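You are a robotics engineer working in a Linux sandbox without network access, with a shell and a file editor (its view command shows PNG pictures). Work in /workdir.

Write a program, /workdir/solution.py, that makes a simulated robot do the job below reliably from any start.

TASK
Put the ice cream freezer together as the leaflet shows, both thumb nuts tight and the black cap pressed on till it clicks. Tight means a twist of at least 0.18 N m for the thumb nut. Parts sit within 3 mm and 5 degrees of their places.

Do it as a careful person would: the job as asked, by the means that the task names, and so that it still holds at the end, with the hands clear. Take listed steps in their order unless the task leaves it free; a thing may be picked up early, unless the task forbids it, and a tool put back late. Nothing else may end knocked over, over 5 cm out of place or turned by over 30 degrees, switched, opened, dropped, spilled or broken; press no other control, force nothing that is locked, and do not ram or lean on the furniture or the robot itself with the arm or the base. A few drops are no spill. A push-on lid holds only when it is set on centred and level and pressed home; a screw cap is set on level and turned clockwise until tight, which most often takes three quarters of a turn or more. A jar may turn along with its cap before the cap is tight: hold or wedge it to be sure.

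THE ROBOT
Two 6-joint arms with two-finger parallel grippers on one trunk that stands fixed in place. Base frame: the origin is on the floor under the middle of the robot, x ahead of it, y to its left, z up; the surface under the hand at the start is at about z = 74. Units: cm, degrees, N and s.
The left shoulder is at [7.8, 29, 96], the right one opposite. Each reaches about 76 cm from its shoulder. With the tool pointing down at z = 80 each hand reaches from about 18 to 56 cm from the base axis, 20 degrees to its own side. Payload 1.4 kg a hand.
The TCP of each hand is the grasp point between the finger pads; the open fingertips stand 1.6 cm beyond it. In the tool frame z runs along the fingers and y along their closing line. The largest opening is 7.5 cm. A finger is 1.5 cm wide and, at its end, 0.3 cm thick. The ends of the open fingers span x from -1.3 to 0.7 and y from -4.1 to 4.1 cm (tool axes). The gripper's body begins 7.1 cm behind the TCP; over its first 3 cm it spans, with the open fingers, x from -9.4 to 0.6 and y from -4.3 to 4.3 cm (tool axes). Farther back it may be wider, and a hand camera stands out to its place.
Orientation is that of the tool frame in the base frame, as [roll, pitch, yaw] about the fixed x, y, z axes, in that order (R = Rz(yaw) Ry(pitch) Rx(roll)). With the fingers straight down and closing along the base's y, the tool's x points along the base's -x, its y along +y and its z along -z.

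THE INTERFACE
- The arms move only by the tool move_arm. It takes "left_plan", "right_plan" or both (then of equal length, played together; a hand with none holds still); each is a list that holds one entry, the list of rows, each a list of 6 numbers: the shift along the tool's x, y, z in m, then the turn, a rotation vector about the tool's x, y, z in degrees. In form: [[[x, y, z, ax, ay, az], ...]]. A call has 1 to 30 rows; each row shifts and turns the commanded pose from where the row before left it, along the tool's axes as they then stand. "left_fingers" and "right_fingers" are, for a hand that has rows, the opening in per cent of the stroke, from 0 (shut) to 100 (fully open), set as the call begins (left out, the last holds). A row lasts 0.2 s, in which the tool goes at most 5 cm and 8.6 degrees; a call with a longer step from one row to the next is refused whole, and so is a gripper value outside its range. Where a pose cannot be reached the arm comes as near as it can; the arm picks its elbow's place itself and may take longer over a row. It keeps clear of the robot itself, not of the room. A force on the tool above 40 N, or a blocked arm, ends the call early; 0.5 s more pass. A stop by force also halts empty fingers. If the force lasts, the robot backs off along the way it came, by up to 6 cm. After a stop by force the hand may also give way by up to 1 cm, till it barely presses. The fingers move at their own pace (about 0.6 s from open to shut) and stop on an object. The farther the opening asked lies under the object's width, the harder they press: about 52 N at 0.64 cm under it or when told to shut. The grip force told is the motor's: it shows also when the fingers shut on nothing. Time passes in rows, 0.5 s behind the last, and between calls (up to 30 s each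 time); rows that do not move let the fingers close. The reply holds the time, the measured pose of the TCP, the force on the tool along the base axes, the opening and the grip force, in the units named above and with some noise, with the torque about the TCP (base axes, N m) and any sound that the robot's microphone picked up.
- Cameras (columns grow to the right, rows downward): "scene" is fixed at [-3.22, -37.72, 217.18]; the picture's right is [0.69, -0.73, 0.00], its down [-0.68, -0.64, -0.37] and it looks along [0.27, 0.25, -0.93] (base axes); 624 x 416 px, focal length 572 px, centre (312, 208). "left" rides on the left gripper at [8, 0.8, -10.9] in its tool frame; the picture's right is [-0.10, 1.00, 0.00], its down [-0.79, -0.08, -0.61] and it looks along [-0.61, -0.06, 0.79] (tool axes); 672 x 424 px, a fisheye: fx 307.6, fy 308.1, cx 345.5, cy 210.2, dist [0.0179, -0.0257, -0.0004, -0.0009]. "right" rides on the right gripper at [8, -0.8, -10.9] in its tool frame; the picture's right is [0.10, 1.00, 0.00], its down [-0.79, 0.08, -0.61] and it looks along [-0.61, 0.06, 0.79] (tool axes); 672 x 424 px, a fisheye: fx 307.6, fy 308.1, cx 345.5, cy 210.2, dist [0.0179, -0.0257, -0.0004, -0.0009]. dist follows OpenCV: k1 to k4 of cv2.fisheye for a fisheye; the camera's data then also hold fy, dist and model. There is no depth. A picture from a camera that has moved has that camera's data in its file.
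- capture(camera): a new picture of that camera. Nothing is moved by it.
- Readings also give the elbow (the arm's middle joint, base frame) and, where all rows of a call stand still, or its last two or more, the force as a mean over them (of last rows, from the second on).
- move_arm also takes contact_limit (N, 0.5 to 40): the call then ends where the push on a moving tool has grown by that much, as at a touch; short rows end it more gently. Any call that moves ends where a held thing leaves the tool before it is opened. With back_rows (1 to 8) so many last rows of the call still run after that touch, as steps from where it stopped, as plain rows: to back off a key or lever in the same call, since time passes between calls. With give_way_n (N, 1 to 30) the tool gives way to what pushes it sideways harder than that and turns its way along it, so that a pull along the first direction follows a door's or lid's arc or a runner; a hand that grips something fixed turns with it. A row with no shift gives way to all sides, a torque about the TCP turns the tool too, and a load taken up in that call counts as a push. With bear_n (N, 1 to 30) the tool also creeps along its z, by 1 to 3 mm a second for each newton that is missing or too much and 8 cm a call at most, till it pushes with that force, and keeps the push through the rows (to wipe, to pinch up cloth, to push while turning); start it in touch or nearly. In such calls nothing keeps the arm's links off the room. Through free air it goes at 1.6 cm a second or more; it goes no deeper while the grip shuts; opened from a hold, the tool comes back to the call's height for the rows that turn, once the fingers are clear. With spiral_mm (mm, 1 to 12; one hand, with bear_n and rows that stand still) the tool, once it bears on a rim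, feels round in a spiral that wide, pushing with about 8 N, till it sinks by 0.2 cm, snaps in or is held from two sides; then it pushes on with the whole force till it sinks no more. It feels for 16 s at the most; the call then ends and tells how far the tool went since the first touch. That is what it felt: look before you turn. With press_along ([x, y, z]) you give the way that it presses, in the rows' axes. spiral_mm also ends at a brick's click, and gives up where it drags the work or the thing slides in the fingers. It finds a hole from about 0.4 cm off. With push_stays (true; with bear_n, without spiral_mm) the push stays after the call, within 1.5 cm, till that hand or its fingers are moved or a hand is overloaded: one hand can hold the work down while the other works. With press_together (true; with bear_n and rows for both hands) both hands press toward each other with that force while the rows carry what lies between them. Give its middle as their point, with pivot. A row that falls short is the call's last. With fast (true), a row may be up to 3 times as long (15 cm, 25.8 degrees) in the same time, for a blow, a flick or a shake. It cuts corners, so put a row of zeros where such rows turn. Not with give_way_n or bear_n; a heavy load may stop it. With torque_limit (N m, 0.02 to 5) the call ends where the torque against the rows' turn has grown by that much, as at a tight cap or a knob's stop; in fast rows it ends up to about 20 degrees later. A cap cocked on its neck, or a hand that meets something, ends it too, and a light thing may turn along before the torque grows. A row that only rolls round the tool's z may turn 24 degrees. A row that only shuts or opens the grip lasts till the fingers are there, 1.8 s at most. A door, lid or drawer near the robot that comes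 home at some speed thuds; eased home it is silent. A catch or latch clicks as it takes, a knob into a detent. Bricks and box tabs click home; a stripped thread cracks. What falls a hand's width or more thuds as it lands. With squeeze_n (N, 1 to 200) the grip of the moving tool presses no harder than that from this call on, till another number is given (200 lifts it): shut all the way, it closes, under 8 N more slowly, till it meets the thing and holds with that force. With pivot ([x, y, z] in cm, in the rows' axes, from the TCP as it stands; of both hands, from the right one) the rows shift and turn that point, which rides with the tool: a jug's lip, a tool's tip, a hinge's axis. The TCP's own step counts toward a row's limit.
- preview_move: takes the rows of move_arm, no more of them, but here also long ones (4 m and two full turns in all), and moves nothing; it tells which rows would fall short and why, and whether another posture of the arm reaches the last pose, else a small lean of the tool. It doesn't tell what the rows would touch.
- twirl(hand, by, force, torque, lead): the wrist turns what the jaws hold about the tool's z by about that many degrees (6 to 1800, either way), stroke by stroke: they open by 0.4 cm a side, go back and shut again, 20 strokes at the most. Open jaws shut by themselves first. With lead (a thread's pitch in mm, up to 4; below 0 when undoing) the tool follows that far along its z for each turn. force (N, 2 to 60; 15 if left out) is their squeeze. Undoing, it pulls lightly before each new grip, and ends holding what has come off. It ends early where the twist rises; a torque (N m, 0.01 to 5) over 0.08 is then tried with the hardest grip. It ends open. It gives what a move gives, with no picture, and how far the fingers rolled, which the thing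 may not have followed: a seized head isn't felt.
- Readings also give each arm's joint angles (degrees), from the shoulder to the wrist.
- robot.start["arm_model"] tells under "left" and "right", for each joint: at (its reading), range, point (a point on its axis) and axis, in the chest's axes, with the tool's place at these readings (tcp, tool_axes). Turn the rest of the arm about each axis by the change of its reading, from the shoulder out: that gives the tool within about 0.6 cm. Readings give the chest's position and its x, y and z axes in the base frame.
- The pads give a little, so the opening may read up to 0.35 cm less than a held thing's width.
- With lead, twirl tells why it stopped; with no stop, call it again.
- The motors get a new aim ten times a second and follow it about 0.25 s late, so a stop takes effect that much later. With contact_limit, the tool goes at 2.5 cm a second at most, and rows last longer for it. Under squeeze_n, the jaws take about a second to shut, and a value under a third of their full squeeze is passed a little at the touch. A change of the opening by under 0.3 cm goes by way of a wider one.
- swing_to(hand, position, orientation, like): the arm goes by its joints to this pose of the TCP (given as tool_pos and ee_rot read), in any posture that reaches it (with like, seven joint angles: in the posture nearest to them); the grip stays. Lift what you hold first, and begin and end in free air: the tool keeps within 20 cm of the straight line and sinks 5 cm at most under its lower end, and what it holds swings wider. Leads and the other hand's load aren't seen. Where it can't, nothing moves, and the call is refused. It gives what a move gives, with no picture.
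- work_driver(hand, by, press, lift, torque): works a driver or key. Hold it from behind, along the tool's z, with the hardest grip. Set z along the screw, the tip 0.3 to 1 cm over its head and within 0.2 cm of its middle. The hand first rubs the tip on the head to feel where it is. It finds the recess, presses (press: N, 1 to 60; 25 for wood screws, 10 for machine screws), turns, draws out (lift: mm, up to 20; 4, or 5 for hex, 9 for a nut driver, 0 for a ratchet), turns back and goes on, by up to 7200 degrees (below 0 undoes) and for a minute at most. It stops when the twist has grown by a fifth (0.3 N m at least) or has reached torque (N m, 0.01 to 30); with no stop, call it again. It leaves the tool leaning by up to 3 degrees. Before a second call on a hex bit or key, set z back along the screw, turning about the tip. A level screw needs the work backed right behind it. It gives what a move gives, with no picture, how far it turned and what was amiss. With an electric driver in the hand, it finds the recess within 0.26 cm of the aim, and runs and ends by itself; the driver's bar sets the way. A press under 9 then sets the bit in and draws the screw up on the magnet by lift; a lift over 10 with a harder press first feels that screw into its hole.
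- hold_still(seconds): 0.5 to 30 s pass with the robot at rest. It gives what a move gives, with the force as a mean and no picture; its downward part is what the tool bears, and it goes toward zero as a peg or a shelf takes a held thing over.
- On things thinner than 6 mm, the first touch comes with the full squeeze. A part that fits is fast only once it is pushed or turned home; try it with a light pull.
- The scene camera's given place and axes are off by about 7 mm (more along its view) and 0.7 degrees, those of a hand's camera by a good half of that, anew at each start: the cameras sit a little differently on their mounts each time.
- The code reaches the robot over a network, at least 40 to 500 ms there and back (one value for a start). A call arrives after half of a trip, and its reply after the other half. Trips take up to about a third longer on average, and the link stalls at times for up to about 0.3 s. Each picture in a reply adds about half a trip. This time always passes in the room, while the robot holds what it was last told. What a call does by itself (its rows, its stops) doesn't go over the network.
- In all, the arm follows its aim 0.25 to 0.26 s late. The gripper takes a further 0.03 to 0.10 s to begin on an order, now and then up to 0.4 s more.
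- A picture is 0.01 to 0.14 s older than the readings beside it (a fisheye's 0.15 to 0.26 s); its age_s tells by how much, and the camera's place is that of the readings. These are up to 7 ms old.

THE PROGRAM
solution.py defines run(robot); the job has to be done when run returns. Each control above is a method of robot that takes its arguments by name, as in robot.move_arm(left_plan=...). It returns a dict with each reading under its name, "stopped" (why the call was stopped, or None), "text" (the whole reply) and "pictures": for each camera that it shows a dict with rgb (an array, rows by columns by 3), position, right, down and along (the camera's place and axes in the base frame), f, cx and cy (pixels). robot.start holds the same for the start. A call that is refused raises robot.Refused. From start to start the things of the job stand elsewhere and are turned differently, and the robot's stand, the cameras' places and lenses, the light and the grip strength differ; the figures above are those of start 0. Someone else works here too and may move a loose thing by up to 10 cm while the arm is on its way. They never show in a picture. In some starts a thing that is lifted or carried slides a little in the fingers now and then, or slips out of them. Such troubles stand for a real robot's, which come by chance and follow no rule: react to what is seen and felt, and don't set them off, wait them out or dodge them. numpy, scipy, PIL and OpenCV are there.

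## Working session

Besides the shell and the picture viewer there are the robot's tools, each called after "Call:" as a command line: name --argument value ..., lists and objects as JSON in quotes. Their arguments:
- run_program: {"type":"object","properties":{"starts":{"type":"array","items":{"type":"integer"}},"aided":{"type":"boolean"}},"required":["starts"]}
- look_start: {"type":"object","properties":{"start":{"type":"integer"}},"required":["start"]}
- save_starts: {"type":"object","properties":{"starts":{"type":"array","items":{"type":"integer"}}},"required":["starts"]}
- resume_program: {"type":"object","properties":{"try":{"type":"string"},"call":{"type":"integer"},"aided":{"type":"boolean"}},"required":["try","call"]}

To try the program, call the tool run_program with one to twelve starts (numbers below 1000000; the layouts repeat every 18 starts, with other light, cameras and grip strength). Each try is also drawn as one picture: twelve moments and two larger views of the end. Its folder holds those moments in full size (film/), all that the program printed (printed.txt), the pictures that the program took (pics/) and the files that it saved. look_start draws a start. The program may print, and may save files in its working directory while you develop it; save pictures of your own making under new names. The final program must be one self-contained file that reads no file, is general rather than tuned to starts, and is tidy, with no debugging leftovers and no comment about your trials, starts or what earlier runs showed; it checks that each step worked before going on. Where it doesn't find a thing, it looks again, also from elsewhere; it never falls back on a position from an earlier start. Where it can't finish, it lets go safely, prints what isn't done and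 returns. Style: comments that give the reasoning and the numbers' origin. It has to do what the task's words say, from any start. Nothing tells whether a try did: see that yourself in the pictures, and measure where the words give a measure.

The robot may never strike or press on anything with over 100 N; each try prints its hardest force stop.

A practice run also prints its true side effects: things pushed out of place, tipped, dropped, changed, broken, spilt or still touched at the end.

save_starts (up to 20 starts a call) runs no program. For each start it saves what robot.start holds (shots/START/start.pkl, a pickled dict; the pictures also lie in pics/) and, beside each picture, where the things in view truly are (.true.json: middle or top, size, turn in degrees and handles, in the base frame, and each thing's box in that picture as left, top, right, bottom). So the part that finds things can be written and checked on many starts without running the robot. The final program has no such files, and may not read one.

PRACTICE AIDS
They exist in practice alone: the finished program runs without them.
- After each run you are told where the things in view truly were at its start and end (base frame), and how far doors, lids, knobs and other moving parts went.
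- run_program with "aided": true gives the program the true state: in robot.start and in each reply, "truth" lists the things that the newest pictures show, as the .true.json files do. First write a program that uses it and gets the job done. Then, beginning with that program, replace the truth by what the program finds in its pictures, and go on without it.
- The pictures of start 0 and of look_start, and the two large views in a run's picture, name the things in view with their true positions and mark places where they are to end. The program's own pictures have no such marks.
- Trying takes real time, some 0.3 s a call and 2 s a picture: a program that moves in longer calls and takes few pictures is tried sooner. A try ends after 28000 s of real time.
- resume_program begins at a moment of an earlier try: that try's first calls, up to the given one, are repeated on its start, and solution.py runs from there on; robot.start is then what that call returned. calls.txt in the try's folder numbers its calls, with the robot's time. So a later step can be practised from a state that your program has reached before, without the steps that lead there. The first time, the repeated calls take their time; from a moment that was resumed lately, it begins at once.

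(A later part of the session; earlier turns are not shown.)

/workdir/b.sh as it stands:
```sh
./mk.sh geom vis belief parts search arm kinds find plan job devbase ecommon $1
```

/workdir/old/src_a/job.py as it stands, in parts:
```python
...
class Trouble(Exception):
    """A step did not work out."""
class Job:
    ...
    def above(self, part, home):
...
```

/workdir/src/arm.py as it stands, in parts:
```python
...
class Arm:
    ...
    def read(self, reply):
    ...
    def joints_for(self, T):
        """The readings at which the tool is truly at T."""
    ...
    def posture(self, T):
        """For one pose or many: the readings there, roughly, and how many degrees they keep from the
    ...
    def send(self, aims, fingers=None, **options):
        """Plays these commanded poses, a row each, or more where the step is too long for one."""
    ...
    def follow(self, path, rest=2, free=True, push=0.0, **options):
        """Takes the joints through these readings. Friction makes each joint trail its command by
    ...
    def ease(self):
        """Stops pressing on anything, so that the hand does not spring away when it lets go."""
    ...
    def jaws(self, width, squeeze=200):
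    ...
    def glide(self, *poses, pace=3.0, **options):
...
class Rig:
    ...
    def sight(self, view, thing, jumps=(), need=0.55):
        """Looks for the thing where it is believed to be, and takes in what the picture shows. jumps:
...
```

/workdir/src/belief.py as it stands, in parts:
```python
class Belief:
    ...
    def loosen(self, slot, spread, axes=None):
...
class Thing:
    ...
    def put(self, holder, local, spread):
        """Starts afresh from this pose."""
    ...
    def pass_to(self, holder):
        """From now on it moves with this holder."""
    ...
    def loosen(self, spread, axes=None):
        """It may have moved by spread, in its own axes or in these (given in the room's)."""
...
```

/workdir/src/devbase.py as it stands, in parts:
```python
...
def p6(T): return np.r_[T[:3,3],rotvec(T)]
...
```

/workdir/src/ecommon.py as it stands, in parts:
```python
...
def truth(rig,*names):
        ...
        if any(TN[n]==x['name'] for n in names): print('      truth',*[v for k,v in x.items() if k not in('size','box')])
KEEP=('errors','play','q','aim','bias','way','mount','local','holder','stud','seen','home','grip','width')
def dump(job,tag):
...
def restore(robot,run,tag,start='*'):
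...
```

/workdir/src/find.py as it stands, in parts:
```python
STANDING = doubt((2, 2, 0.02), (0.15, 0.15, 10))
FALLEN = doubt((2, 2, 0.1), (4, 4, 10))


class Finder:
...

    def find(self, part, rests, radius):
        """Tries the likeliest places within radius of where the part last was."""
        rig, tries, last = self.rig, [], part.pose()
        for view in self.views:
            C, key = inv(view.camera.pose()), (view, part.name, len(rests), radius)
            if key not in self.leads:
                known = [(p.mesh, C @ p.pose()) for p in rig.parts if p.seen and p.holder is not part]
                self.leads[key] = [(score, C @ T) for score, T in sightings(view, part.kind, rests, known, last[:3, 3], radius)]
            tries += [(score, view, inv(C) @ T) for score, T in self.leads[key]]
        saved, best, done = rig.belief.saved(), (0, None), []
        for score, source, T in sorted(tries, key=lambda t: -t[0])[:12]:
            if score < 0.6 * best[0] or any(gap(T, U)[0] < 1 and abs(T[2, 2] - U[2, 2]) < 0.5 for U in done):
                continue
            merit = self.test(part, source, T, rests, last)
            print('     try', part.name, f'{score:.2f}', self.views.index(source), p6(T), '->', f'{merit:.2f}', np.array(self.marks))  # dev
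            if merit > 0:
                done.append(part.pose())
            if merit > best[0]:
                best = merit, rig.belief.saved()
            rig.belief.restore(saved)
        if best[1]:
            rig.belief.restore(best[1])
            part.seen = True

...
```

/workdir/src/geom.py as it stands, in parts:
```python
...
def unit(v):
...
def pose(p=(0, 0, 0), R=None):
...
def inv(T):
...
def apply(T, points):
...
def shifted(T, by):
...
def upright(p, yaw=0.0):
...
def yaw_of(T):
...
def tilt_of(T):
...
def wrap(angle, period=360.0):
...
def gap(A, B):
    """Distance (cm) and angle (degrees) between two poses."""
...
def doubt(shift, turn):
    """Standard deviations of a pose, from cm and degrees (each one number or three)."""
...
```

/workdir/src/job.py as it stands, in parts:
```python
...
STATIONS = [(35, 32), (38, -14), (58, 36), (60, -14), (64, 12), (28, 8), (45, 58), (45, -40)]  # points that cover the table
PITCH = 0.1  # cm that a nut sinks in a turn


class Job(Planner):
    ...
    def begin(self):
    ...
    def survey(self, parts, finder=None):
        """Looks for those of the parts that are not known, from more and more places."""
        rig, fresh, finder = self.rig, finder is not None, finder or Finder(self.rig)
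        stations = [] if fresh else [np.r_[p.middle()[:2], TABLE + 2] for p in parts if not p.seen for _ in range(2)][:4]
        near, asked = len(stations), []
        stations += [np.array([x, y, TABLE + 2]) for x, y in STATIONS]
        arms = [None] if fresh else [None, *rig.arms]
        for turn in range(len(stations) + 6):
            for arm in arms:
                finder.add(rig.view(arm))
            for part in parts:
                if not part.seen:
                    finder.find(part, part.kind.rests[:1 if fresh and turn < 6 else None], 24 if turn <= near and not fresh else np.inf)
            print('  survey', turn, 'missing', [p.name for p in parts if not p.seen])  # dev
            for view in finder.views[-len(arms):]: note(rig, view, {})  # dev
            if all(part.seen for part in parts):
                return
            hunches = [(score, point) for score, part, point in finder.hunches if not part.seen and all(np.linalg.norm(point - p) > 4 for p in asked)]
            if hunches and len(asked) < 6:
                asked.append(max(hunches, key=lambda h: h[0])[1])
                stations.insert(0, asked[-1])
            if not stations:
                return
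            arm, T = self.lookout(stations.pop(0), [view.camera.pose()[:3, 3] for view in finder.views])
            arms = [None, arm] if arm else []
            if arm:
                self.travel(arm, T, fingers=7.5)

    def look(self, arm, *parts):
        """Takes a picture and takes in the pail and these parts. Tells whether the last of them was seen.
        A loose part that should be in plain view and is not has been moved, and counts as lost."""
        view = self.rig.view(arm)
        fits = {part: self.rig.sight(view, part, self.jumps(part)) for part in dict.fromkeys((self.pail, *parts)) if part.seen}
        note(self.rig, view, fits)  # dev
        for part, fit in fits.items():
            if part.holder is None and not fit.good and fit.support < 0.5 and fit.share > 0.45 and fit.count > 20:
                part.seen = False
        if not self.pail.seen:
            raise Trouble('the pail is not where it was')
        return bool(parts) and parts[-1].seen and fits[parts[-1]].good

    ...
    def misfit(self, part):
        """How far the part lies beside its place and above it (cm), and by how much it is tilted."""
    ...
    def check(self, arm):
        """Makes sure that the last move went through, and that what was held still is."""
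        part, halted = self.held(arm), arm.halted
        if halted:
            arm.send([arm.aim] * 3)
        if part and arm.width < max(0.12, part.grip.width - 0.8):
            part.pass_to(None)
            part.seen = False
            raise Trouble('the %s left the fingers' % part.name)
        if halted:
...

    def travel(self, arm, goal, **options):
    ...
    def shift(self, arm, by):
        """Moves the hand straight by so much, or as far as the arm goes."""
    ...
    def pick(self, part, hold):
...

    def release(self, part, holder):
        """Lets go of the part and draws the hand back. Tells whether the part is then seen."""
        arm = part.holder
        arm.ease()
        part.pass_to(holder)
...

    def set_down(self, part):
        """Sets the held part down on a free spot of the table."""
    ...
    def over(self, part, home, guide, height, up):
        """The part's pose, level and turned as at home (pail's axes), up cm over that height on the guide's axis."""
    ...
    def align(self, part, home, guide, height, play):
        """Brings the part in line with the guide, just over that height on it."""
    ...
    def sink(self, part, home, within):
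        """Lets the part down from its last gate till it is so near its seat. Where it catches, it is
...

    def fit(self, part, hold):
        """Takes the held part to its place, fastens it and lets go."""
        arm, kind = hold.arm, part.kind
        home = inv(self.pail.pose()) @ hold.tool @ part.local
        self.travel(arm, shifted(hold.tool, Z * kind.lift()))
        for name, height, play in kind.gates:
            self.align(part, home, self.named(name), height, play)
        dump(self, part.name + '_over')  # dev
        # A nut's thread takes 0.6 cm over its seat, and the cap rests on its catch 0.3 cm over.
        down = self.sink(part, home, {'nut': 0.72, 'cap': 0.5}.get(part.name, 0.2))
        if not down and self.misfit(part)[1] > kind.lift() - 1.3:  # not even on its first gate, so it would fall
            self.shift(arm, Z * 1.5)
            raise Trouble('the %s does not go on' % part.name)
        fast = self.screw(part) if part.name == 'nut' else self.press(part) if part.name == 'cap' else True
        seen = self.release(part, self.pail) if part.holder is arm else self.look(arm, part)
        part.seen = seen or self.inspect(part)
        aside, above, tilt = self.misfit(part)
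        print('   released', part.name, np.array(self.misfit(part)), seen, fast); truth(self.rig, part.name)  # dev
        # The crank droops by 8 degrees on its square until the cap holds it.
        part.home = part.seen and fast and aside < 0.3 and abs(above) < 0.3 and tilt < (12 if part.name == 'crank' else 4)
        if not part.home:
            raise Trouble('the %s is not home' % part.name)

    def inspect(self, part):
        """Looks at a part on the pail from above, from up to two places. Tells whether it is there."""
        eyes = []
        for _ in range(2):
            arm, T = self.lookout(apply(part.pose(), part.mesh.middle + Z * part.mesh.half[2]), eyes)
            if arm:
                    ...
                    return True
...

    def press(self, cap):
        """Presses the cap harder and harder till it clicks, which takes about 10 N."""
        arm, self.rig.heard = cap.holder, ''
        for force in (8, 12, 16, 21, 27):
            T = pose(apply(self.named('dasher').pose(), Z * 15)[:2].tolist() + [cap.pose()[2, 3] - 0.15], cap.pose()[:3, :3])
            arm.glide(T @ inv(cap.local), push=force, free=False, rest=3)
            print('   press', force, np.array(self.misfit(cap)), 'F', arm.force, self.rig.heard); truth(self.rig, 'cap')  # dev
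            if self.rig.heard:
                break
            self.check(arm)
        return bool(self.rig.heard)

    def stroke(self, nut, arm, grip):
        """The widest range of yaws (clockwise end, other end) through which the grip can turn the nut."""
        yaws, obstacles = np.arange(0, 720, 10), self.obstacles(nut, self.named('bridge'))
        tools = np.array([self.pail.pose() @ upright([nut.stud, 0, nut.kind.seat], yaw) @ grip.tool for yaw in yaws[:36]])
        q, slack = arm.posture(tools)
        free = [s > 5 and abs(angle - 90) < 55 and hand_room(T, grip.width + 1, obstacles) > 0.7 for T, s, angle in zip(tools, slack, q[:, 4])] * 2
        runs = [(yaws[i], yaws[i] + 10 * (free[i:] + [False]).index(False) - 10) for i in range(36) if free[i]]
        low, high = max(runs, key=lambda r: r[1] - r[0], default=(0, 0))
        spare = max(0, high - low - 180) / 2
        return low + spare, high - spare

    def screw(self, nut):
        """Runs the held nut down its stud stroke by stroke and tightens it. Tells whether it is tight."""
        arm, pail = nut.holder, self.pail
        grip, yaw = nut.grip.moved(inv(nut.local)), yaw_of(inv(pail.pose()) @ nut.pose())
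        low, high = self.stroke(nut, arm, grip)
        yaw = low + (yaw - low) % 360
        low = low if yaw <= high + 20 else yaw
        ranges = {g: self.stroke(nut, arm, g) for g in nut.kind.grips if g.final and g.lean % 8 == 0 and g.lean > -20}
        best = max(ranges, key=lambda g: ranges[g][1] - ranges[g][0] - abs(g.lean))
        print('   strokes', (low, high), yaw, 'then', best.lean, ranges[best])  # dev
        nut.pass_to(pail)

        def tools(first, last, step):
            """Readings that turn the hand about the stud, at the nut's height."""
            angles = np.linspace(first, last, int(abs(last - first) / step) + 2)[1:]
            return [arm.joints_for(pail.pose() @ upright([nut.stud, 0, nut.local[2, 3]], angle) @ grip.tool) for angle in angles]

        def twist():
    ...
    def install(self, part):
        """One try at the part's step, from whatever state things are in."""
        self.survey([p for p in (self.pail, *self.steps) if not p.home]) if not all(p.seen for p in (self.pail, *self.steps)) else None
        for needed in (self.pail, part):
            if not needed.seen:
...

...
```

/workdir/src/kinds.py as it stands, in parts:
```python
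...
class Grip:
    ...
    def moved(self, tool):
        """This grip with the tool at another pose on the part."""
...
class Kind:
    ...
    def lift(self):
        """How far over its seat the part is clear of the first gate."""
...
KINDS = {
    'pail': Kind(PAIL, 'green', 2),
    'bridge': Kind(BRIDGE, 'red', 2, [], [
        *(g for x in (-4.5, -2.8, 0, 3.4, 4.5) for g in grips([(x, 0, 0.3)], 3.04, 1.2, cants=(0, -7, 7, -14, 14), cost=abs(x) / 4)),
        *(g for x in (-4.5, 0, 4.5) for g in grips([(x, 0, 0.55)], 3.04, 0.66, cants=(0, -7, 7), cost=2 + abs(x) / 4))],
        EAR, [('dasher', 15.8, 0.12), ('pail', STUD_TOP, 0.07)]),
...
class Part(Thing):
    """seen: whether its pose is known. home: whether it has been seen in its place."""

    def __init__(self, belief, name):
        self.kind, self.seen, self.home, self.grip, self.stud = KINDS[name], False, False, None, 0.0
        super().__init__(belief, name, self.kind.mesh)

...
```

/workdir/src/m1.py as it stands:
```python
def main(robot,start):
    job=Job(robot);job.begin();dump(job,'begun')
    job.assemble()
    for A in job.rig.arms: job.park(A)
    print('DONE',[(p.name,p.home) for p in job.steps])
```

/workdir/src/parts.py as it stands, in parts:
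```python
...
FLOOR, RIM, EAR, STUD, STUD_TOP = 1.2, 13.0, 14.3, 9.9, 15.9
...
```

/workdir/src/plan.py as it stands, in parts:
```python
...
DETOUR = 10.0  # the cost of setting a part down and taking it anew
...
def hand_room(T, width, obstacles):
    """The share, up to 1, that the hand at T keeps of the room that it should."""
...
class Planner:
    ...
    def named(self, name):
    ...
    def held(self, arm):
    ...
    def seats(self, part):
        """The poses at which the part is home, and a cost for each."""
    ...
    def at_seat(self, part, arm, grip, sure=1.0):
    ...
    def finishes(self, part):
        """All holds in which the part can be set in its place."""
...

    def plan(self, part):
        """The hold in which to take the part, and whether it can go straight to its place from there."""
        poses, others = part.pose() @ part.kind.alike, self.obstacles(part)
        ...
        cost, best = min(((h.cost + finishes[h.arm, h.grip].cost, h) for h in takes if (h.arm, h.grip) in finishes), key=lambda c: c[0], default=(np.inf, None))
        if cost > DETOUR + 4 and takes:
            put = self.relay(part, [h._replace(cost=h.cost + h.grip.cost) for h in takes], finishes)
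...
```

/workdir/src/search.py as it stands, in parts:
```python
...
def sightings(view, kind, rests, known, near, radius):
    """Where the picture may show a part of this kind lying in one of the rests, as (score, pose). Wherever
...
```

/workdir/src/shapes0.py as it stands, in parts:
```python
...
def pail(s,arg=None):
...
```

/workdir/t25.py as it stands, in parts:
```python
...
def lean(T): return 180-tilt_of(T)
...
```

```bash
cd /workdir && cp -r src old/src_b && python3 - <<'E'
s=open('src/find.py').read()
a=s.index("    def find(self, part, rests, radius):")
s=s[:a]+'''    def find(self, part, rests, radius, seats=()):
        """Tries the likeliest places on the table within radius of where the part last was, and these
        poses on the pail."""
        rig, leads, last = self.rig, [], part.pose()
        for view in self.views:
            C, key = inv(view.camera.pose()), (view, part.name, len(rests), radius)
            if key not in self.leads:
                known = [(p.mesh, C @ p.pose()) for p in rig.parts if p.seen and p.holder is not part]
                self.leads[key] = [(score, C @ T) for score, T in sightings(view, part.kind, rests, known, last[:3, 3], radius)]
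            leads += [(score, view, inv(C) @ T) for score, T in self.leads[key]]
        saved, best, done = rig.belief.saved(), (0, None), []
        for score, source, T in sorted(leads, key=lambda t: -t[0])[:12] + [(1, None, T) for T in seats]:
            if score < 0.6 * best[0] or any(gap(T, U)[0] < 1 and abs(T[2, 2] - U[2, 2]) < 0.5 for U in done):
                continue
            if source:
                self.lay(part, source, T, rests, last)
            else:
                part.put(rig.parts[0], inv(rig.parts[0].pose()) @ T, SEATED)
            merit = self.test(part, source)
            print('     try', part.name, f'{score:.2f}', source and self.views.index(source), p6(T), '->', f'{merit:.2f}', np.array(self.marks))  # dev
            if merit > 0:
                done.append(part.pose())
            if merit > best[0]:
                best = merit, rig.belief.saved()
            rig.belief.restore(saved)
        if best[1]:
            rig.belief.restore(best[1])
            part.seen = True

    def lay(self, part, source, T, rests, last):
        """Supposes the part where the source shows it. That camera may have been put right since, so
        the part is laid back on the table."""
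        rest = min(rests, key=lambda R: np.linalg.norm(R[2, :3] - T[2, :3]) + 0.1 * abs(R[2, 3] - T[2, 3]))
        eye, middle = source.camera.pose()[:3, 3], apply(T, part.mesh.middle)
        middle = eye + (middle - eye) * (apply(rest, part.mesh.middle)[2] - eye[2]) / (middle[2] - eye[2])
        T, standing = upright([*middle[:2], 0], yaw_of(T @ inv(rest))) @ rest, abs(rest[2, 2]) > 0.9
        part.put(None, min(T @ part.kind.alike, key=lambda U: gap(U, last)[1]) if standing else T, np.zeros(6))
        part.loosen(STANDING if standing and (part.name != 'bridge' or len(rests) == 1) else FALLEN, pose(middle))

    def test(self, part, source):
        """How well the views agree with the part as supposed, or 0."""
        agree, against = [], 0
        self.marks = []  # dev
        for view in sorted(self.views[::-1], key=lambda v: v is not source):
            fit = self.rig.sight(view, part)
            self.marks.append(fit.support * (fit.share > 0.4))  # dev
            if view is source and not fit.good:
                return 0
            if fit.share > 0.4 and fit.count >= 12:
                against += not fit.good
                if fit.good and fit.support > 0.7:
                    agree.append((fit.support, view.camera.pose()[:3, 3]))
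        taken = source and any(np.linalg.norm(p.middle() - part.middle()) < 0.8 * min(p.mesh.half.max(), part.mesh.half.max())
                               for p in self.rig.parts if p.seen and p.kind.grips and p.holder is None)
        if taken or len(agree) <= against:
            return 0
        # Of a real part, over 80 per cent of the outline lies on edges; of a look-alike, under 70.
        merit = max(((a + b) / 2 for a, p in agree for b, q in agree if np.linalg.norm(p - q) > 5), default=0)
        if merit > 0.79:
            return (merit + np.mean([a for a, _ in agree])) / 2
        self.hunches.append((max(a for a, _ in agree), part, part.middle()))
        return 0
'''
s=s.replace("FALLEN = doubt((2, 2, 0.1), (4, 4, 10))\n","FALLEN = doubt((2, 2, 0.1), (4, 4, 10))\nSEATED = doubt((0.2, 0.2, 0.6), (4, 4, 10))\n")
open('src/find.py','w').write(s)

s=open('src/job.py').read()
s=s.replace("""                    finder.find(part, part.kind.rests[:1 if fresh and turn < 6 else None], 24 if turn <= near and not fresh else np.inf)
""","""                    finder.find(part, part.kind.rests[:1 if fresh and turn < 6 else None], 24 if turn <= near and not fresh else np.inf,
                                [] if fresh else self.landings(part))
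""")
s=s.replace("""    def look(self, arm, *parts):
""","""    def landings(self, part):
        \"\"\"Where a part that was lost over its place may have come down: on that, or caught just above.\"\"\"
        if not (self.pail.seen and part.kind.gates and self.misfit(part)[0] < 3):
            return []
        seat = min(self.seats(part)[0], key=lambda T: gap(T, part.pose())[1])
        return [shifted(seat, Z * above) for above in (0.3, 1.4)]

    def look(self, arm, *parts):
""")
a=s.index("    def fit(self, part, hold):");b=s.index("    def inspect(self, part):")
s=s[:a]+'''    def fit(self, part, hold):
        """Takes the held part to its place and lets go. The cap is pressed on first, and a nut started."""
        arm, kind = hold.arm, part.kind
        home = inv(self.pail.pose()) @ hold.tool @ part.local
        self.travel(arm, shifted(hold.tool, Z * kind.lift()))
        self.rig.heard = ''
        for name, height, play in kind.gates:
            self.align(part, home, self.named(name), height, play)
        dump(self, part.name + '_over')  # dev
        # A nut's thread takes 0.6 cm over its seat, and the cap rests on its catch 0.3 cm over.
        down = self.sink(part, home, {'nut': 0.72, 'cap': 0.5}.get(part.name, 0.2))
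        if not down and self.misfit(part)[1] > kind.lift() - 1.3:  # not even on its first gate, so it would fall
            raise Trouble('the %s does not go on' % part.name)
        if part.name == 'cap':
            self.press(part)
        if part.name == 'nut':
            self.start(part)
        part.seen = self.release(part, arm, self.pail) or self.inspect(part)
        print('   released', part.name, np.array(self.misfit(part)), part.seen, part.fast); truth(self.rig, part.name)  # dev

    def in_place(self, part, above=0.3):
        """Whether the part sits no higher than that. Once down it is held in line by what it sits on,
        to about 0.1 cm, so the wider bound to the side only allows for the pictures' error."""
        aside, height, tilt = self.misfit(part)
        # The crank droops by 8 degrees on its square until the cap holds it.
        return part.seen and part.holder is self.pail and aside < 0.5 and -0.4 < height < above and tilt < (12 if part.name == 'crank' else 5)

'''+s[b:]
a=s.index("    def press(self, cap):")
s=s[:a]+'''    def press(self, cap):
        """Presses the held cap harder and harder till it clicks, which takes about 10 N."""
        arm = cap.holder
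        for force in (8, 12, 16, 21, 27):
            if not self.clicked():
                T = pose([*apply(self.named('dasher').pose(), Z * 15)[:2], cap.pose()[2, 3] - 0.15], cap.pose()[:3, :3])
                arm.glide(T @ inv(cap.local), push=force, free=False, rest=3)
                print('   press', force, np.array(self.misfit(cap)), 'F', arm.force, self.rig.heard); truth(self.rig, 'cap')  # dev
                if not self.clicked():
                    self.check(arm)
        cap.fast = self.clicked()

    def clicked(self):
        return 'snap' in self.rig.heard or 'click' in self.rig.heard

    # Nuts

    def sweep(self, nut, arm, grip):
        """The widest range of yaws (clockwise end, other end) through which the grip can turn the nut.
        The elbow stays well bent: a stretched arm sags, and would drag the pail along."""
        yaws, obstacles = np.arange(0, 720, 10), self.obstacles(nut, self.named('bridge'))
        tools = np.array([self.pail.pose() @ upright([nut.stud, 0, nut.kind.seat + 0.3], yaw) @ grip.tool for yaw in yaws[:36]])
        q, slack = arm.posture(tools)
        free = [s > 13 and abs(angle - 90) < 50 and hand_room(T, grip.width + 1, obstacles) > 0.7 for T, s, angle in zip(tools, slack, q[:, 4])] * 2
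        runs = [(yaws[i], yaws[i] + 10 * (free[i:] + [False]).index(False) - 10) for i in range(36) if free[i]]
        low, high = max(runs, key=lambda r: r[1] - r[0], default=(0, 0))
        spare = max(0, high - low - 170) / 2
        return low + spare, high - spare

    def on_nut(self, nut, grip, yaw):
        """The tool's pose on the nut, at that yaw about the stud."""
        return self.pail.pose() @ upright([nut.stud, 0, nut.local[2, 3]], yaw) @ grip.tool

    def turn(self, nut, arm, grip, first, last, step=8, **options):
        """Turns the hand about the stud. Gives the yaw that it has got to and the torque that it bears."""
        yaws = np.linspace(first, last, int(abs(last - first) / step) + 2)[1:]
        arm.follow([arm.joints_for(self.on_nut(nut, grip, yaw)) for yaw in yaws], **options)
        yaw = yaw_of(inv(self.pail.pose()) @ arm.pose() @ inv(grip.tool))
        torque = arm.torque + np.cross((arm.pose()[:3, 3] - nut.pose()[:3, 3]) / 100, arm.force)
        return (first + last) / 2 + wrap(yaw - (first + last) / 2), torque[2]

    def start(self, nut):
        """Gives the nut its first part of a turn before it is let go, where the grip allows that."""
        arm, grip = nut.holder, nut.grip.moved(inv(nut.local))
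        low, high = self.sweep(nut, arm, grip)
        yaw = low + (yaw_of(inv(self.pail.pose()) @ nut.pose()) - low) % 360
        print('   start', low, high, yaw)  # dev
        if yaw < high + 25:
            nut.pass_to(self.pail)
            reached = self.turn(nut, arm, grip, yaw, low, free=False, squeeze_n=LIGHT)[0]
            self.turned_by(nut, reached - yaw)

    def turned_by(self, nut, angle):
        nut.local = nut.local @ upright(Z * PITCH * angle / 360, angle)
        nut.loosen(doubt((0.02, 0.02, 0.04), (0.5, 0.5, 8)))

    def screw(self, nut):
        """Runs the nut down its stud stroke by stroke and tightens it, with the hand that has the
        longest stroke for the least lean. Tells whether the thread has taken."""
        sweeps = {(arm, grip): self.sweep(nut, arm, grip) for arm in self.rig.arms for grip in nut.kind.grips if grip.final and grip.lean in range(0, 57, 8)}
        arm, grip = max(sweeps, key=lambda k: min(160, sweeps[k][1] - sweeps[k][0]) - k[1].lean)
        low, high = sweeps[arm, grip]
        print('SCREW', arm.side, grip.lean, low, high)  # dev
        if high - low < 30:
            raise Trouble('no hand can turn the nut')
        yaw = (low + high) / 2
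        self.travel(arm, self.on_nut(nut, grip, yaw) @ pose(-Z * 3), fingers=grip.width + 1.4)
        self.look(arm, nut)
        arm.glide(self.on_nut(nut, grip, yaw), pace=1.2)
        drags, heights, bearing = [], [], False
        for _ in range(45):
            self.turn(nut, arm, grip, yaw, high)
            self.check(arm)
            if not self.look(arm, nut) and not self.look(arm, nut) or not self.in_place(nut, 1.0):
                nut.seen = False
                raise Trouble('the nut is not on its stud')
            heights.append(self.misfit(nut)[1])
            print('   stroke', len(heights), np.array(self.misfit(nut)), 'drags', np.array(drags[-3:]), bearing, 'off', arm.pose()[:3, 3] - self.on_nut(nut, grip, high)[:3, 3]); truth(self.rig, 'nut')  # dev
            # Two turns that do not take it down by a quarter of their due show that the thread has not taken.
            back = int(720 / (high - low)) + 1
            if len(heights) > back and heights[-1] > 0.45 and heights[-1 - back] - heights[-1] < 0.05:
                break
            self.turn(nut, arm, grip, high, high, fingers=0, squeeze_n=LIGHT, rest=5, free=False)
            yaw = high
            if not bearing:
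                # Near the bridge a low limit stops the nut gently when it comes to bear.
                yaw, torque = self.turn(nut, arm, grip, high, low, free=False, squeeze_n=LIGHT, **{'torque_limit': 0.12} if heights[-1] < 0.3 else {})
                bearing = bool(arm.halted) and heights[-1] < 0.3
                drags += [torque] * (not arm.halted)
                print('     turned to', f'{yaw:.0f} torque {torque:.2f}', arm.force)  # dev
            if bearing and yaw - low > 30:
                yaw, load = self.tighten(nut, arm, grip, yaw, low, np.median(drags[-5:] or [0.1]))
                bearing = load > 0.1
            self.turned_by(nut, yaw - high)
            arm.ease()
            arm.jaws(grip.width + 1.2)
            if nut.fast:
                break
        self.shift(arm, unit(0.5 * Z - arm.pose()[:3, 2]) * 3.5)
        nut.seen = self.look(arm, nut) or self.inspect(nut)
        return self.misfit(nut)[1] < 0.45

    def tighten(self, nut, arm, grip, yaw, low, drag):
        """Turns on with the full grip in small steps; gives the yaw reached and the last load. On a seated nut
        the torque grows by 0.013 N m a degree, and its reading is good to 0.05 N m once the joints' drag is
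        taken off. So 0.3 N m twice running is well over the 0.18 asked, and 32 easy degrees mean a false alarm."""
        arm.jaws(0)
        aim, loads = yaw, [0]
        while aim > low and not nut.fast and (len(loads) < 5 or max(loads[-2:]) > 0.1):
            step = 4 if loads[-1] > 0.1 else 8
            yaw, torque = self.turn(nut, arm, grip, aim, aim - step, 2, free=False, rest=3)
            aim -= step
            loads.append(torque - drag)
            print('     tighten', f'{aim:.0f} {yaw:.1f} {loads[-1]:.2f}', arm.force); truth(self.rig, 'nut')  # dev
            nut.fast = min(loads[-2:]) > 0.3 or loads[-1] > 0.5
            if not nut.fast:
                self.check(arm)
        return yaw, loads[-1]

    # The whole job

    def choose_stud(self, nut):
        """Of the free studs, the one that the nut gets to more easily."""
        costs = {}
        for nut.stud in {STUD, -STUD} - {p.stud for p in self.steps if p.home}:
            costs[nut.stud] = min((hold.cost for hold in self.finishes(nut).values()), default=np.inf)
        nut.stud = min(costs, key=costs.get)

    def advance(self, part, patient):
        """Takes the part one stage nearer home, from whatever state things are in. patient: whether a poor
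        hold is still to be bettered by setting the part down."""
        if part.name == 'nut' and not part.stud:
            self.choose_stud(part)
        if part.name == 'nut' and self.in_place(part, 1.0) and self.screw(part):
            return
        direct = True
        if not isinstance(part.holder, Arm):
            hold, direct = self.plan(part, patient)
            self.pick(part, hold)
            truth(self.rig, part.name)  # dev
        hold = direct and self.at_seat(part, part.holder, part.grip.moved(inv(part.local)), sure=0.3)
        if hold:
            print('FIT', part.name, f'cost {hold.cost:.1f} lean {180 - tilt_of(hold.tool):.0f}')  # dev
            self.fit(part, hold)
        else:
            self.set_down(part)

    def back_off(self):
        """After a step has failed: a part that is partly on is drawn straight off, and a hand that grips
        something fixed lets go, so that the next move drags nothing along."""
        for arm in self.rig.arms:
            part = self.held(arm)
            if part and part.fast:
                self.release(part, arm, self.pail)
            elif part and self.misfit(part)[0] < 4:
                self.shift(arm, Z * max(0, part.kind.lift() - self.misfit(part)[1]))
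            elif not part and arm.grip > 4:
                arm.ease()
                arm.jaws(arm.width + 1.2)

    def install(self, part):
        """Works on the part till it is home, or gives up. Tells which."""
        for attempt in range(14):
            try:
                if attempt:
                    self.back_off()
                lost = [p for p in (self.pail, *self.steps) if not p.seen and (p in (self.pail, part) or not p.missed)]
                if lost:
                    self.survey(lost)
                for p in lost:
                    p.missed = 0 if p.seen else p.missed + 1
                if part.missed > 2 or self.pail.missed > 2:
                    break
                part.home = self.in_place(part) and (part.fast or part.name not in ('nut', 'cap'))
                if part.home:
                    break
                if part.seen and self.pail.seen:
                    self.advance(part, attempt < 8)
            except Trouble as trouble:
                print(trouble)
        dump(self, part.name + str(self.steps.index(part)))  # dev
        return part.home

    def finish(self):
        """Sets down what is still held and takes both arms out of the way."""
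        for step in [self.back_off, *(partial(self.set_down, p) for p in self.steps if isinstance(p.holder, Arm)),
                     *(partial(self.park, arm) for arm in self.rig.arms)]:
            try:
                step()
            except Trouble as trouble:
                print(trouble)
'''
s=s.replace("PITCH = 0.1  # cm that a nut sinks in a turn\n","PITCH = 0.1  # cm that a nut sinks in a turn\nLIGHT = 12  # N: a grip that turns a free nut, but slips before it can strain the thread\n")
s=s.replace("""    def release(self, part, holder):
        \"\"\"Lets go of the part and draws the hand back. Tells whether the part is then seen.\"\"\"
        arm = part.holder
""","""    def release(self, part, arm, holder):
        \"\"\"Lets go of the part and draws the hand back. Tells whether the part is then seen.\"\"\"
""")
s=s.replace("""        if halted:
            arm.send([arm.aim] * 3)
""","""        if halted:
            arm.send([arm.aim] * 3)
""")
s=s.replace("""        self.survey([p for p in (self.pail, *self.steps) if not p.home]) if not all(p.seen for p in (self.pail, *self.steps)) else None
""","")
open('src/job.py','w').write(s)

s=open('src/kinds.py').read()
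s=s.replace('''    """seen: whether its pose is known. home: whether it has been seen in its place."""
''','''    """seen: whether its pose is known. missed: how many searches in a row have not found it. fast: whether
    it has clicked or been turned tight. home: whether its step is done."""
''')
s=s.replace("""        self.kind, self.seen, self.home, self.grip, self.stud = KINDS[name], False, False, None, 0.0
""","""        self.kind, self.grip, self.stud, self.missed = KINDS[name], None, 0.0, 0
        self.seen = self.fast = self.home = False
""")
open('src/kinds.py','w').write(s)
s=open('src/plan.py').read()
s=s.replace("""    def plan(self, part):
        \"\"\"The hold in which to take the part, and whether it can go straight to its place from there.\"\"\"""","""    def plan(self, part, patient=True):
        \"\"\"The hold in which to take the part, and whether it is to go straight to its place from there.\"\"\"""")
s=s.replace("if cost > DETOUR + 4 and takes:","if takes and (best is None or patient and cost > DETOUR + 4):")
open('src/plan.py','w').write(s)
s=open('src/ecommon.py').read()
s=s.replace("'seen','home',","'seen','home','fast','missed',")
open('src/ecommon.py','w').write(s)
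open('src/m1.py','w').write('''def main(robot,start):
    job=Job(robot);job.begin();dump(job,'begun')
    all(job.install(p) for p in job.steps)
    job.finish()
    print('DONE',[(p.name,p.home) for p in job.steps])
''')
E
head -12 src/geom.py; sed -n 1,60p src/job.py | grep -n "survey" ; cat runs/022_start0/calls.txt | sed -n 1,12p
```

```text
from collections import namedtuple
from copy import copy
from functools import cache, cached_property

import cv2
import numpy as np
from scipy.spatial import ConvexHull, cKDTree
from scipy.spatial.transform import Rotation

X, Y, Z = np.eye(3)


26:        self.survey(sorted([self.pail, *self.steps], key=lambda p: -p.mesh.radius), finder)
32:    def survey(self, parts, finder=None):
46:            print('  survey', turn, 'missing', [p.name for p in parts if not p.seen])  # dev
1 5.9 s move_arm
2 9.4 s move_arm
3 9.6 s capture
4 37.4 s move_arm
5 37.5 s capture
6 37.9 s capture
7 44.7 s move_arm
8 47.8 s move_arm
9 48.0 s capture
10 50.5 s move_arm
11 50.6 s capture
12 52.4 s move_arm
```

```bash
cd /workdir && sed -i 's/from functools import cache, cached_property/from functools import cache, cached_property, partial/' src/geom.py && python3 - <<'E'
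s=open('src/job.py').read()
s=s.replace("        drags, heights, bearing = [], [], False\n","        drags, heights, bearing, nut.fast = [], [], False, False\n")
open('src/job.py','w').write(s)
E
./b.sh m1; python3 -m pyflakes solution.py 2>&1 | head -20
```

```text
python3.13: No module named pyflakes
```

Call:
run_program --starts '[0,2]' --aided true

```text
start 0: the program ran to its end; ended at 971 s after 471 calls; force stops 0; side effects: none; picture: runs/023_start0/film.png
truly, at the start (base frame, cm): freezer pail middle [46.3, 11.6, 81.9], turned -19.0 degrees; cream canister middle [33.4, 32.9, 79.6], turned 140.0 degrees; dasher middle [24.9, 17.4, 81.9], turned -90.0 degrees; canister lid middle [61.6, 40.3, 75.2], turned -155.0 degrees; bridge middle [48.3, -21.7, 75.7], turned -93.0 degrees; crank middle [39.3, -26.4, 76.5], turned -144.0 degrees; thumb nut middle [55.3, -10.7, 74.7], turned -108.0 degrees; thumb nut middle [35.4, -19.1, 74.7], turned 13.0 degrees; crank cap middle [23.7, -8.7, 74.9], turned 112.0 degrees; bridge rest middle [48.3, -21.7, 74.6], turned -93.0 degrees
truly, at the end (base frame, cm): freezer pail middle [46.3, 11.6, 81.9], turned -19.0 degrees; cream canister middle [46.3, 11.6, 80.8], turned 100.0 degrees; canister lid middle [46.4, 11.6, 87.0], turned 173.0 degrees; bridge middle [46.4, 11.6, 88.8], turned -19.0 degrees; crank middle [45.3, 8.8, 91.7], turned -109.0 degrees; thumb nut middle [55.6, 8.3, 89.8], turned -109.0 degrees; thumb nut middle [36.9, 14.9, 89.8], turned 46.0 degrees; crank cap middle [46.3, 11.6, 91.4], turned 154.0 degrees

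start 2: the program ran to its end; ended at 1029 s after 439 calls; force stops 0; side effects: none; picture: runs/023_start2/film.png
truly, at the start (base frame, cm): freezer pail middle [45.0, 15.7, 81.9], turned 29.0 degrees; cream canister middle [48.0, 35.3, 79.6], turned -105.0 degrees; dasher middle [34.2, 34.9, 81.9], turned -85.0 degrees; canister lid middle [45.0, 51.9, 75.2], turned -102.0 degrees; bridge middle [50.8, -18.1, 75.7], turned -92.0 degrees; crank middle [59.0, -6.1, 76.5], turned 59.0 degrees; thumb nut middle [43.0, -13.9, 74.7], turned 65.0 degrees; thumb nut middle [35.9, -1.3, 74.7], turned -130.0 degrees; crank cap middle [43.7, -20.4, 74.9], turned -126.0 degrees; bridge rest middle [50.8, -18.1, 74.6], turned -92.0 degrees
truly, at the end (base frame, cm): freezer pail middle [45.0, 15.7, 81.9], turned 28.0 degrees; cream canister middle [45.1, 15.8, 80.8], turned -140.0 degrees; canister lid middle [45.2, 15.7, 87.0], turned -153.0 degrees; bridge middle [45.1, 15.7, 88.8], turned -151.0 degrees; crank middle [47.8, 17.1, 91.7], turned 28.0 degrees; thumb nut middle [36.3, 11.0, 89.8], turned 58.0 degrees; thumb nut middle [53.7, 20.4, 89.8], turned -163.0 degrees; crank cap middle [45.2, 15.7, 91.4], turned -85.0 degrees
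```

```bash
cd /workdir; cat > dbg.sh <<'E'
#!/bin/bash
# dbg.sh RUN START [from-pattern]
f=$(ls -d /workdir/runs/$(printf %03d $1)_start$2)/dbg.txt
grep -v '     try\|  see \|truth thumb' $f | cut -c1-200 | sed -n "/${3:-.}/,\$p"
E
chmod +x dbg.sh; ./dbg.sh 23 0 'state bridge3'
```

```text
=== state bridge3 at call 130
PICK nut right cost 2.2 lean 28 [ 34.54 -19.66  76.16]
at grip right # 138 true [ 34.68 -19.58  76.13] err [ 0.02  0.07 -0.03] [ 0.11 -0.08 -0.05] F [-1.2 -0.6 -0.3] [ 0.02 -0.02 -0.02] w 4.71 0.1
lifted right # 141 true [ 34.61 -19.58  78.65]  F [-0.5 -0.2 -3.3] [ 0.03 -0.05 -0.01] w 2.67 52.0
   in hand moved [-0.02  0.    0.03 -0.37 -0.41  1.19]
FIT nut cost 1.8 lean 28
   gate pail 15.9 off [ 0.09 -0.17  0.71] [-0.18  0.14  0.18] F [-2.  -3.1 -0.3]
   gate pail 15.9 off [-0.01 -0.06 -0.13] [-0.42  0.36  0.5 ] F [5.5 5.7 1.1]
=== state nut_over at call 146
   sunk 0 [0.   0.63 0.39] F [6.1 5.9 2.7]
   start 30.0 90.0 90.58140695824089
   released nut [0.04 0.65 0.21] True False
SCREW left 0 250.0 420.0
   stroke 1 [0.03 0.62 0.22] drags [] False off [-0.02 -0.    0.08]
     turned to 250 torque 0.07 [ 4.4 -2.1  0.6]
   stroke 2 [0.03 0.56 0.37] drags [0.07] False off [ 0.05 -0.02  0.03]
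     turned to 251 torque 0.10 [ 6.  -2.9  1.6]
   stroke 3 [0.03 0.53 0.47] drags [0.07 0.1 ] False off [-0.06 -0.08 -0.  ]
     turned to 250 torque 0.06 [ 4.8 -3.2  2.3]
   stroke 4 [0.01 0.48 0.51] drags [0.07 0.1  0.06] False off [-0.06  0.    0.01]
     turned to 251 torque 0.12 [ 3.1 -0.7 -0.3]
   stroke 5 [0.01 0.44 0.55] drags [0.1  0.06 0.12] False off [ 0.08 -0.21  0.01]
     turned to 250 torque 0.08 [ 4.3 -2.3  1.3]
   stroke 6 [0.02 0.4  0.58] drags [0.06 0.12 0.08] False off [-0.2  -0.16 -0.04]
     turned to 250 torque 0.08 [ 4.7 -2.5 -0.1]
   stroke 7 [0.02 0.34 0.46] drags [0.12 0.08 0.08] False off [-0.08 -0.09 -0.  ]
     turned to 251 torque 0.09 [ 4.  -1.4  0.8]
   stroke 8 [0.02 0.28 0.29] drags [0.08 0.08 0.09] False off [-0.11 -0.02  0.07]
     turned to 251 torque 0.11 [ 6.  -2.   1.1]
   stroke 9 [0.02 0.24 0.49] drags [0.08 0.09 0.11] False off [-0.13 -0.1   0.03]
     turned to 251 torque 0.08 [ 4.5 -2.1  0.6]
   stroke 10 [0.01 0.2  0.58] drags [0.09 0.11 0.08] False off [-0.05 -0.14  0.02]
     turned to 251 torque 0.14 [ 4.4 -1.3  0.4]
   stroke 11 [0.01 0.14 0.75] drags [0.11 0.08 0.14] False off [-0.12 -0.12  0.  ]
     turned to 250 torque 0.06 [ 5.4 -1.9  0.6]
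   stroke 12 [0.01 0.11 0.7 ] drags [0.08 0.14 0.06] False off [-0.06 -0.2  -0.01]
     turned to 251 torque 0.10 [ 6.  -1.1 -0.2]
   stroke 13 [0.01 0.06 0.57] drags [0.14 0.06 0.1 ] False off [-0.07 -0.17  0.05]
   # 234 move_arm stopped in row 16 (left hand): the torque grew by the amount asked; the commanded pose is now the measured one {'stopped in row 16 (left hand)': 'the torque grew by the amount asked;
     turned to 315 torque -0.04 [-2.   1.5  0.2]
     tighten 307 309.9 0.14 [ 5.7 -0.9 -0.2]
     tighten 303 305.9 0.23 [ 7.3 -1.2  0.5]
     tighten 299 302.2 0.30 [ 6.1 -1.6 -0.2]
     tighten 295 298.7 0.37 [ 6.3 -1.   0.4]
     tighten 291 295.4 0.45 [ 5.2 -0.6  0.2]
=== state nut4 at call 244
PICK nut right cost 3.7 lean 44 [ 54.38 -11.29  76.05]
at grip right # 252 true [ 54.38 -11.36  75.95] err [-0.01 -0.06 -0.09] [-0.05  0.01  0.01] F [-3.7 -0.5  2.1] [-0.05 -0.08 -0.02] w 4.71 0.0
lifted right # 255 true [ 54.2  -11.5   78.01]  F [-1.2  0.3 -2.9] [ 0.02 -0.09 -0.03] w 2.61 52.2
   in hand moved [ 0.01 -0.03 -0.02 -0.64 -0.52  1.54]
FIT nut cost 2.6 lean 43
   gate pail 15.9 off [ 0.12 -0.21  0.47] [-0.37  0.07  0.49] F [-2.6 -3.1 -1.8]
   gate pail 15.9 off [-0.   -0.05 -0.39] [-0.34  0.46  0.73] F [9.4 6.2 0.9]
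=== state nut_over at call 259
   sunk 0 [0.03 0.63 0.26] F [5.3 2.6 0.1]
   start 30.0 60.0 60.534417381947634
   released nut [0.02 0.61 0.33] True False
SCREW left 48 290.0 400.0
   stroke 1 [0.03 0.61 0.47] drags [] False off [0.27 0.33 0.17]
     turned to 291 torque 0.10 [-7.4  1.1 -0.7]
   stroke 2 [0.01 0.6  0.43] drags [0.1] False off [0.1  0.27 0.05]
     turned to 291 torque 0.11 [-8.   0.8 -1.1]
   stroke 3 [0.01 0.57 0.44] drags [0.1  0.11] False off [0.11 0.27 0.04]
     turned to 291 torque 0.14 [-10.1   1.2  -1.4]
   stroke 4 [0.02 0.54 0.52] drags [0.1  0.11 0.14] False off [0.07 0.22 0.07]
     turned to 291 torque 0.19 [-8.2  0.3 -0.4]
   stroke 5 [0.02 0.51 0.54] drags [0.11 0.14 0.19] False off [0.13 0.12 0.07]
     turned to 291 torque 0.21 [-7.7  0.   0. ]
   stroke 6 [0.03 0.46 0.38] drags [0.14 0.19 0.21] False off [0.08 0.32 0.09]
     turned to 291 torque 0.16 [-7.1  1.6  0.2]
   stroke 7 [0.03 0.44 0.38] drags [0.19 0.21 0.16] False off [0.09 0.2  0.01]
     turned to 291 torque 0.13 [-7.7  0.3 -0.2]
   stroke 8 [0.04 0.42 0.37] drags [0.21 0.16 0.13] False off [0.13 0.26 0.04]
     turned to 291 torque 0.16 [-9.1  0.2 -0.4]
   stroke 9 [0.04 0.38 0.41] drags [0.16 0.13 0.16] False off [0.01 0.22 0.02]
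     turned to 291 torque 0.08 [-2.8  0.1  0.6]
   stroke 10 [0.04 0.35 0.41] drags [0.13 0.16 0.08] False off [0.07 0.15 0.07]
     turned to 291 torque 0.13 [-6.2  1.1 -0.5]
   stroke 11 [0.04 0.33 0.38] drags [0.16 0.08 0.13] False off [0.02 0.21 0.02]
     turned to 291 torque 0.12 [-7.4  1.   1.2]
   stroke 12 [0.05 0.3  0.35] drags [0.08 0.13 0.12] False off [0.03 0.3  0.02]
     turned to 291 torque 0.17 [-8.7  1.8  0.1]
   stroke 13 [0.05 0.27 0.3 ] drags [0.13 0.12 0.17] False off [ 0.18  0.04 -0.  ]
     turned to 291 torque 0.19 [-7.6  0.8 -0.2]
   stroke 14 [0.05 0.24 0.5 ] drags [0.12 0.17 0.19] False off [-0.01  0.08  0.02]
     turned to 291 torque 0.16 [-7.9 -0.4 -0.6]
   stroke 15 [0.05 0.2  0.23] drags [0.17 0.19 0.16] False off [ 0.05  0.29 -0.01]
     turned to 291 torque 0.15 [-7.4  0.9  0.7]
   stroke 16 [0.04 0.18 0.26] drags [0.19 0.16 0.15] False off [ 0.06  0.13 -0.04]
     turned to 291 torque 0.17 [-5.2  0.1 -0.6]
   stroke 17 [0.05 0.16 0.36] drags [0.16 0.15 0.17] False off [-0.01  0.22  0.03]
     turned to 291 torque 0.21 [-8.9  0.2  0. ]
   stroke 18 [0.05 0.12 0.2 ] drags [0.15 0.17 0.21] False off [0.08 0.15 0.04]
     turned to 291 torque 0.18 [-8.4  0.1 -0.2]
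   stroke 19 [0.05 0.1  0.25] drags [0.17 0.21 0.18] False off [0.16 0.1  0.14]
     turned to 291 torque 0.11 [-4.5 -0.3 -0.1]
   stroke 20 [0.05 0.06 0.34] drags [0.21 0.18 0.11] False off [0.13 0.19 0.06]
   # 388 move_arm stopped in row 13 (left hand): the torque grew by the amount asked; the commanded pose is now the measured one {'stopped in row 13 (left hand)': 'the torque grew by the amount asked;
     turned to 304 torque -0.11 [ 6.3 -0.3  2.1]
   stroke 21 [0.05 0.04 0.19] drags [0.21 0.18 0.11] True off [-0.09  0.58 -0.04]
     tighten 392 393.2 -0.08 [ 5.  -5.5 -0.1]
     tighten 384 385.2 0.14 [ 3.6 -4.2 -1.1]
     tighten 380 381.5 0.19 [ 3.1 -3.1 -0.4]
     tighten 376 377.8 0.17 [ 3.2 -5.  -1. ]
     tighten 372 374.0 0.27 [ 5.2 -5.7 -0.4]
     tighten 368 370.6 0.33 [ 5.2 -4.8 -0.1]
     tighten 364 366.4 0.37 [ 3.2 -4.1 -1.1]
=== state nut5 at call 405
PICK crank right cost 3.3 lean 40 [ 40.8  -25.48  75.86]
at grip right # 414 true [ 40.92 -25.5   75.86] err [ 0.11 -0.02  0.  ] [-0.08 -0.18 -0.07] F [ 2.7 -1.6 -2.1] [ 0.05  0.07 -0.01] w 4.17 0.0
lifted right # 417 true [ 40.61 -25.57  78.29]  F [-1.  -0.4 -3.1] [ 0.06 -0.07 -0.01] w 2.07 51.5
   in hand moved [ 0.09 -0.03  0.03  0.4  -0.32 -0.21]
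      truth crank [39.0, -26.4, 79.0] -144.0 0 [76.5, 81.5]
FIT crank cost 2.0 lean 40
   gate dasher 15.8 off [-0.16 -0.39  0.47] [-0.66  0.14  0.51] F [-6.1 -6.1 -3.1]
   gate dasher 15.8 off [ 0.15 -0.04 -0.03] [-0.17 -0.23 -0.06] F [ 0.8 -0.8  0.2]
   gate dasher 15.8 off [-0.07  0.15 -0.03] [0.1  0.19 0.1 ] F [4.2 3.4 0.1]
   gate dasher 15.8 off [-0.03  0.13 -0.11] [ 0.08 -0.03  0.2 ] F [5.9 5.1 0.9]
   gate dasher 14.83 off [-0.03  0.13  0.85] [ 0.06 -0.04  0.21] F [5.9 5.1 0.9]
   gate dasher 14.83 off [-0.04 -0.05 -0.12] [-0.08 -0.18 -0.12] F [4.5 4.8 0.4]
=== state crank_over at call 428
   sunk 0 [0.03 0.06 0.04] F [-4.1 -3.6  0.2]
      truth crank [45.4, 9.0, 91.7] -109.0 1 [89.2, 94.3]
   released crank [0.14 0.23 8.37] True False
      truth crank [45.2, 8.7, 91.5] -109.0 8 [88.5, 94.6]
=== state crank6 at call 435
PICK cap left cost 0.2 lean 12 [23.4  -8.97 76.  ]
at grip left # 446 true [23.55 -9.07 76.03] err [ 0.09 -0.09  0.03] [-0.29 -0.17  0.04] F [ 2.6 -4.3 -1.3] [ 0.01  0.   -0.03] w 3.9 0.1
lifted left # 449 true [23.45 -8.82 78.36]  F [ 0.8  0.1 -2.3] [-0.05 -0.03  0.05] w 1.77 52.7
   in hand moved [ 0.    0.02  0.07  0.52  0.57 -0.61]
      truth crank cap [23.8, -8.4, 77.2] 111.0 0 [76.3, 78.1]
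FIT cap cost 0.1 lean 13
   gate dasher 15.8 off [-0.01  0.37  1.86] [-0.02 -1.44  0.27] F [0.6 0.  2.7]
   gate dasher 15.8 off [0.04 0.17 0.67] [-0.48 -1.21  0.42] F [ 1.  -0.1  1.5]
   gate dasher 15.8 off [-0.25  0.02  0.12] [-0.02  0.36 -0.39] F [-7.2  3.1 -2.6]
   gate dasher 15.8 off [-0.01 -0.06  0.05] [-0.07 -0.11 -0.01] F [-6.9  2.7 -1.9]
=== state cap_over at call 457
   sunk 0 [0.38 0.92 1.64] F [ 5.8 -1.7  5.8]
      truth crank cap [46.6, 11.5, 92.3] 155.0 2 [91.4, 93.2]
   sunk 1 [0.39 0.91 1.49] F [ 6.3 -3.9  9.8]
      truth crank cap [46.6, 11.5, 92.3] 155.0 2 [91.3, 93.2]
   sunk 2 [0.14 0.19 0.25] F [-0.4  0.9  2.9]
      truth crank cap [46.4, 11.6, 91.5] 154.0 1 [90.6, 92.5]
   # 466 move_arm None {'heard': 'snap'}
   press 8 [0.11 0.03 0.21] F [ 4.5 -1.3 11.7] snap
      truth crank cap [46.3, 11.6, 91.4] 154.0 1 [90.5, 92.3]
   released cap [ 0.14 -0.01  0.31] True True
      truth crank cap [46.3, 11.6, 91.4] 154.0 0 [90.5, 92.3]
=== state cap7 at call 470
DONE [('canister', True), ('dasher', True), ('lid', True), ('bridge', True), ('nut', np.True_), ('nut', np.True_), ('crank', True), ('cap', True)]
```

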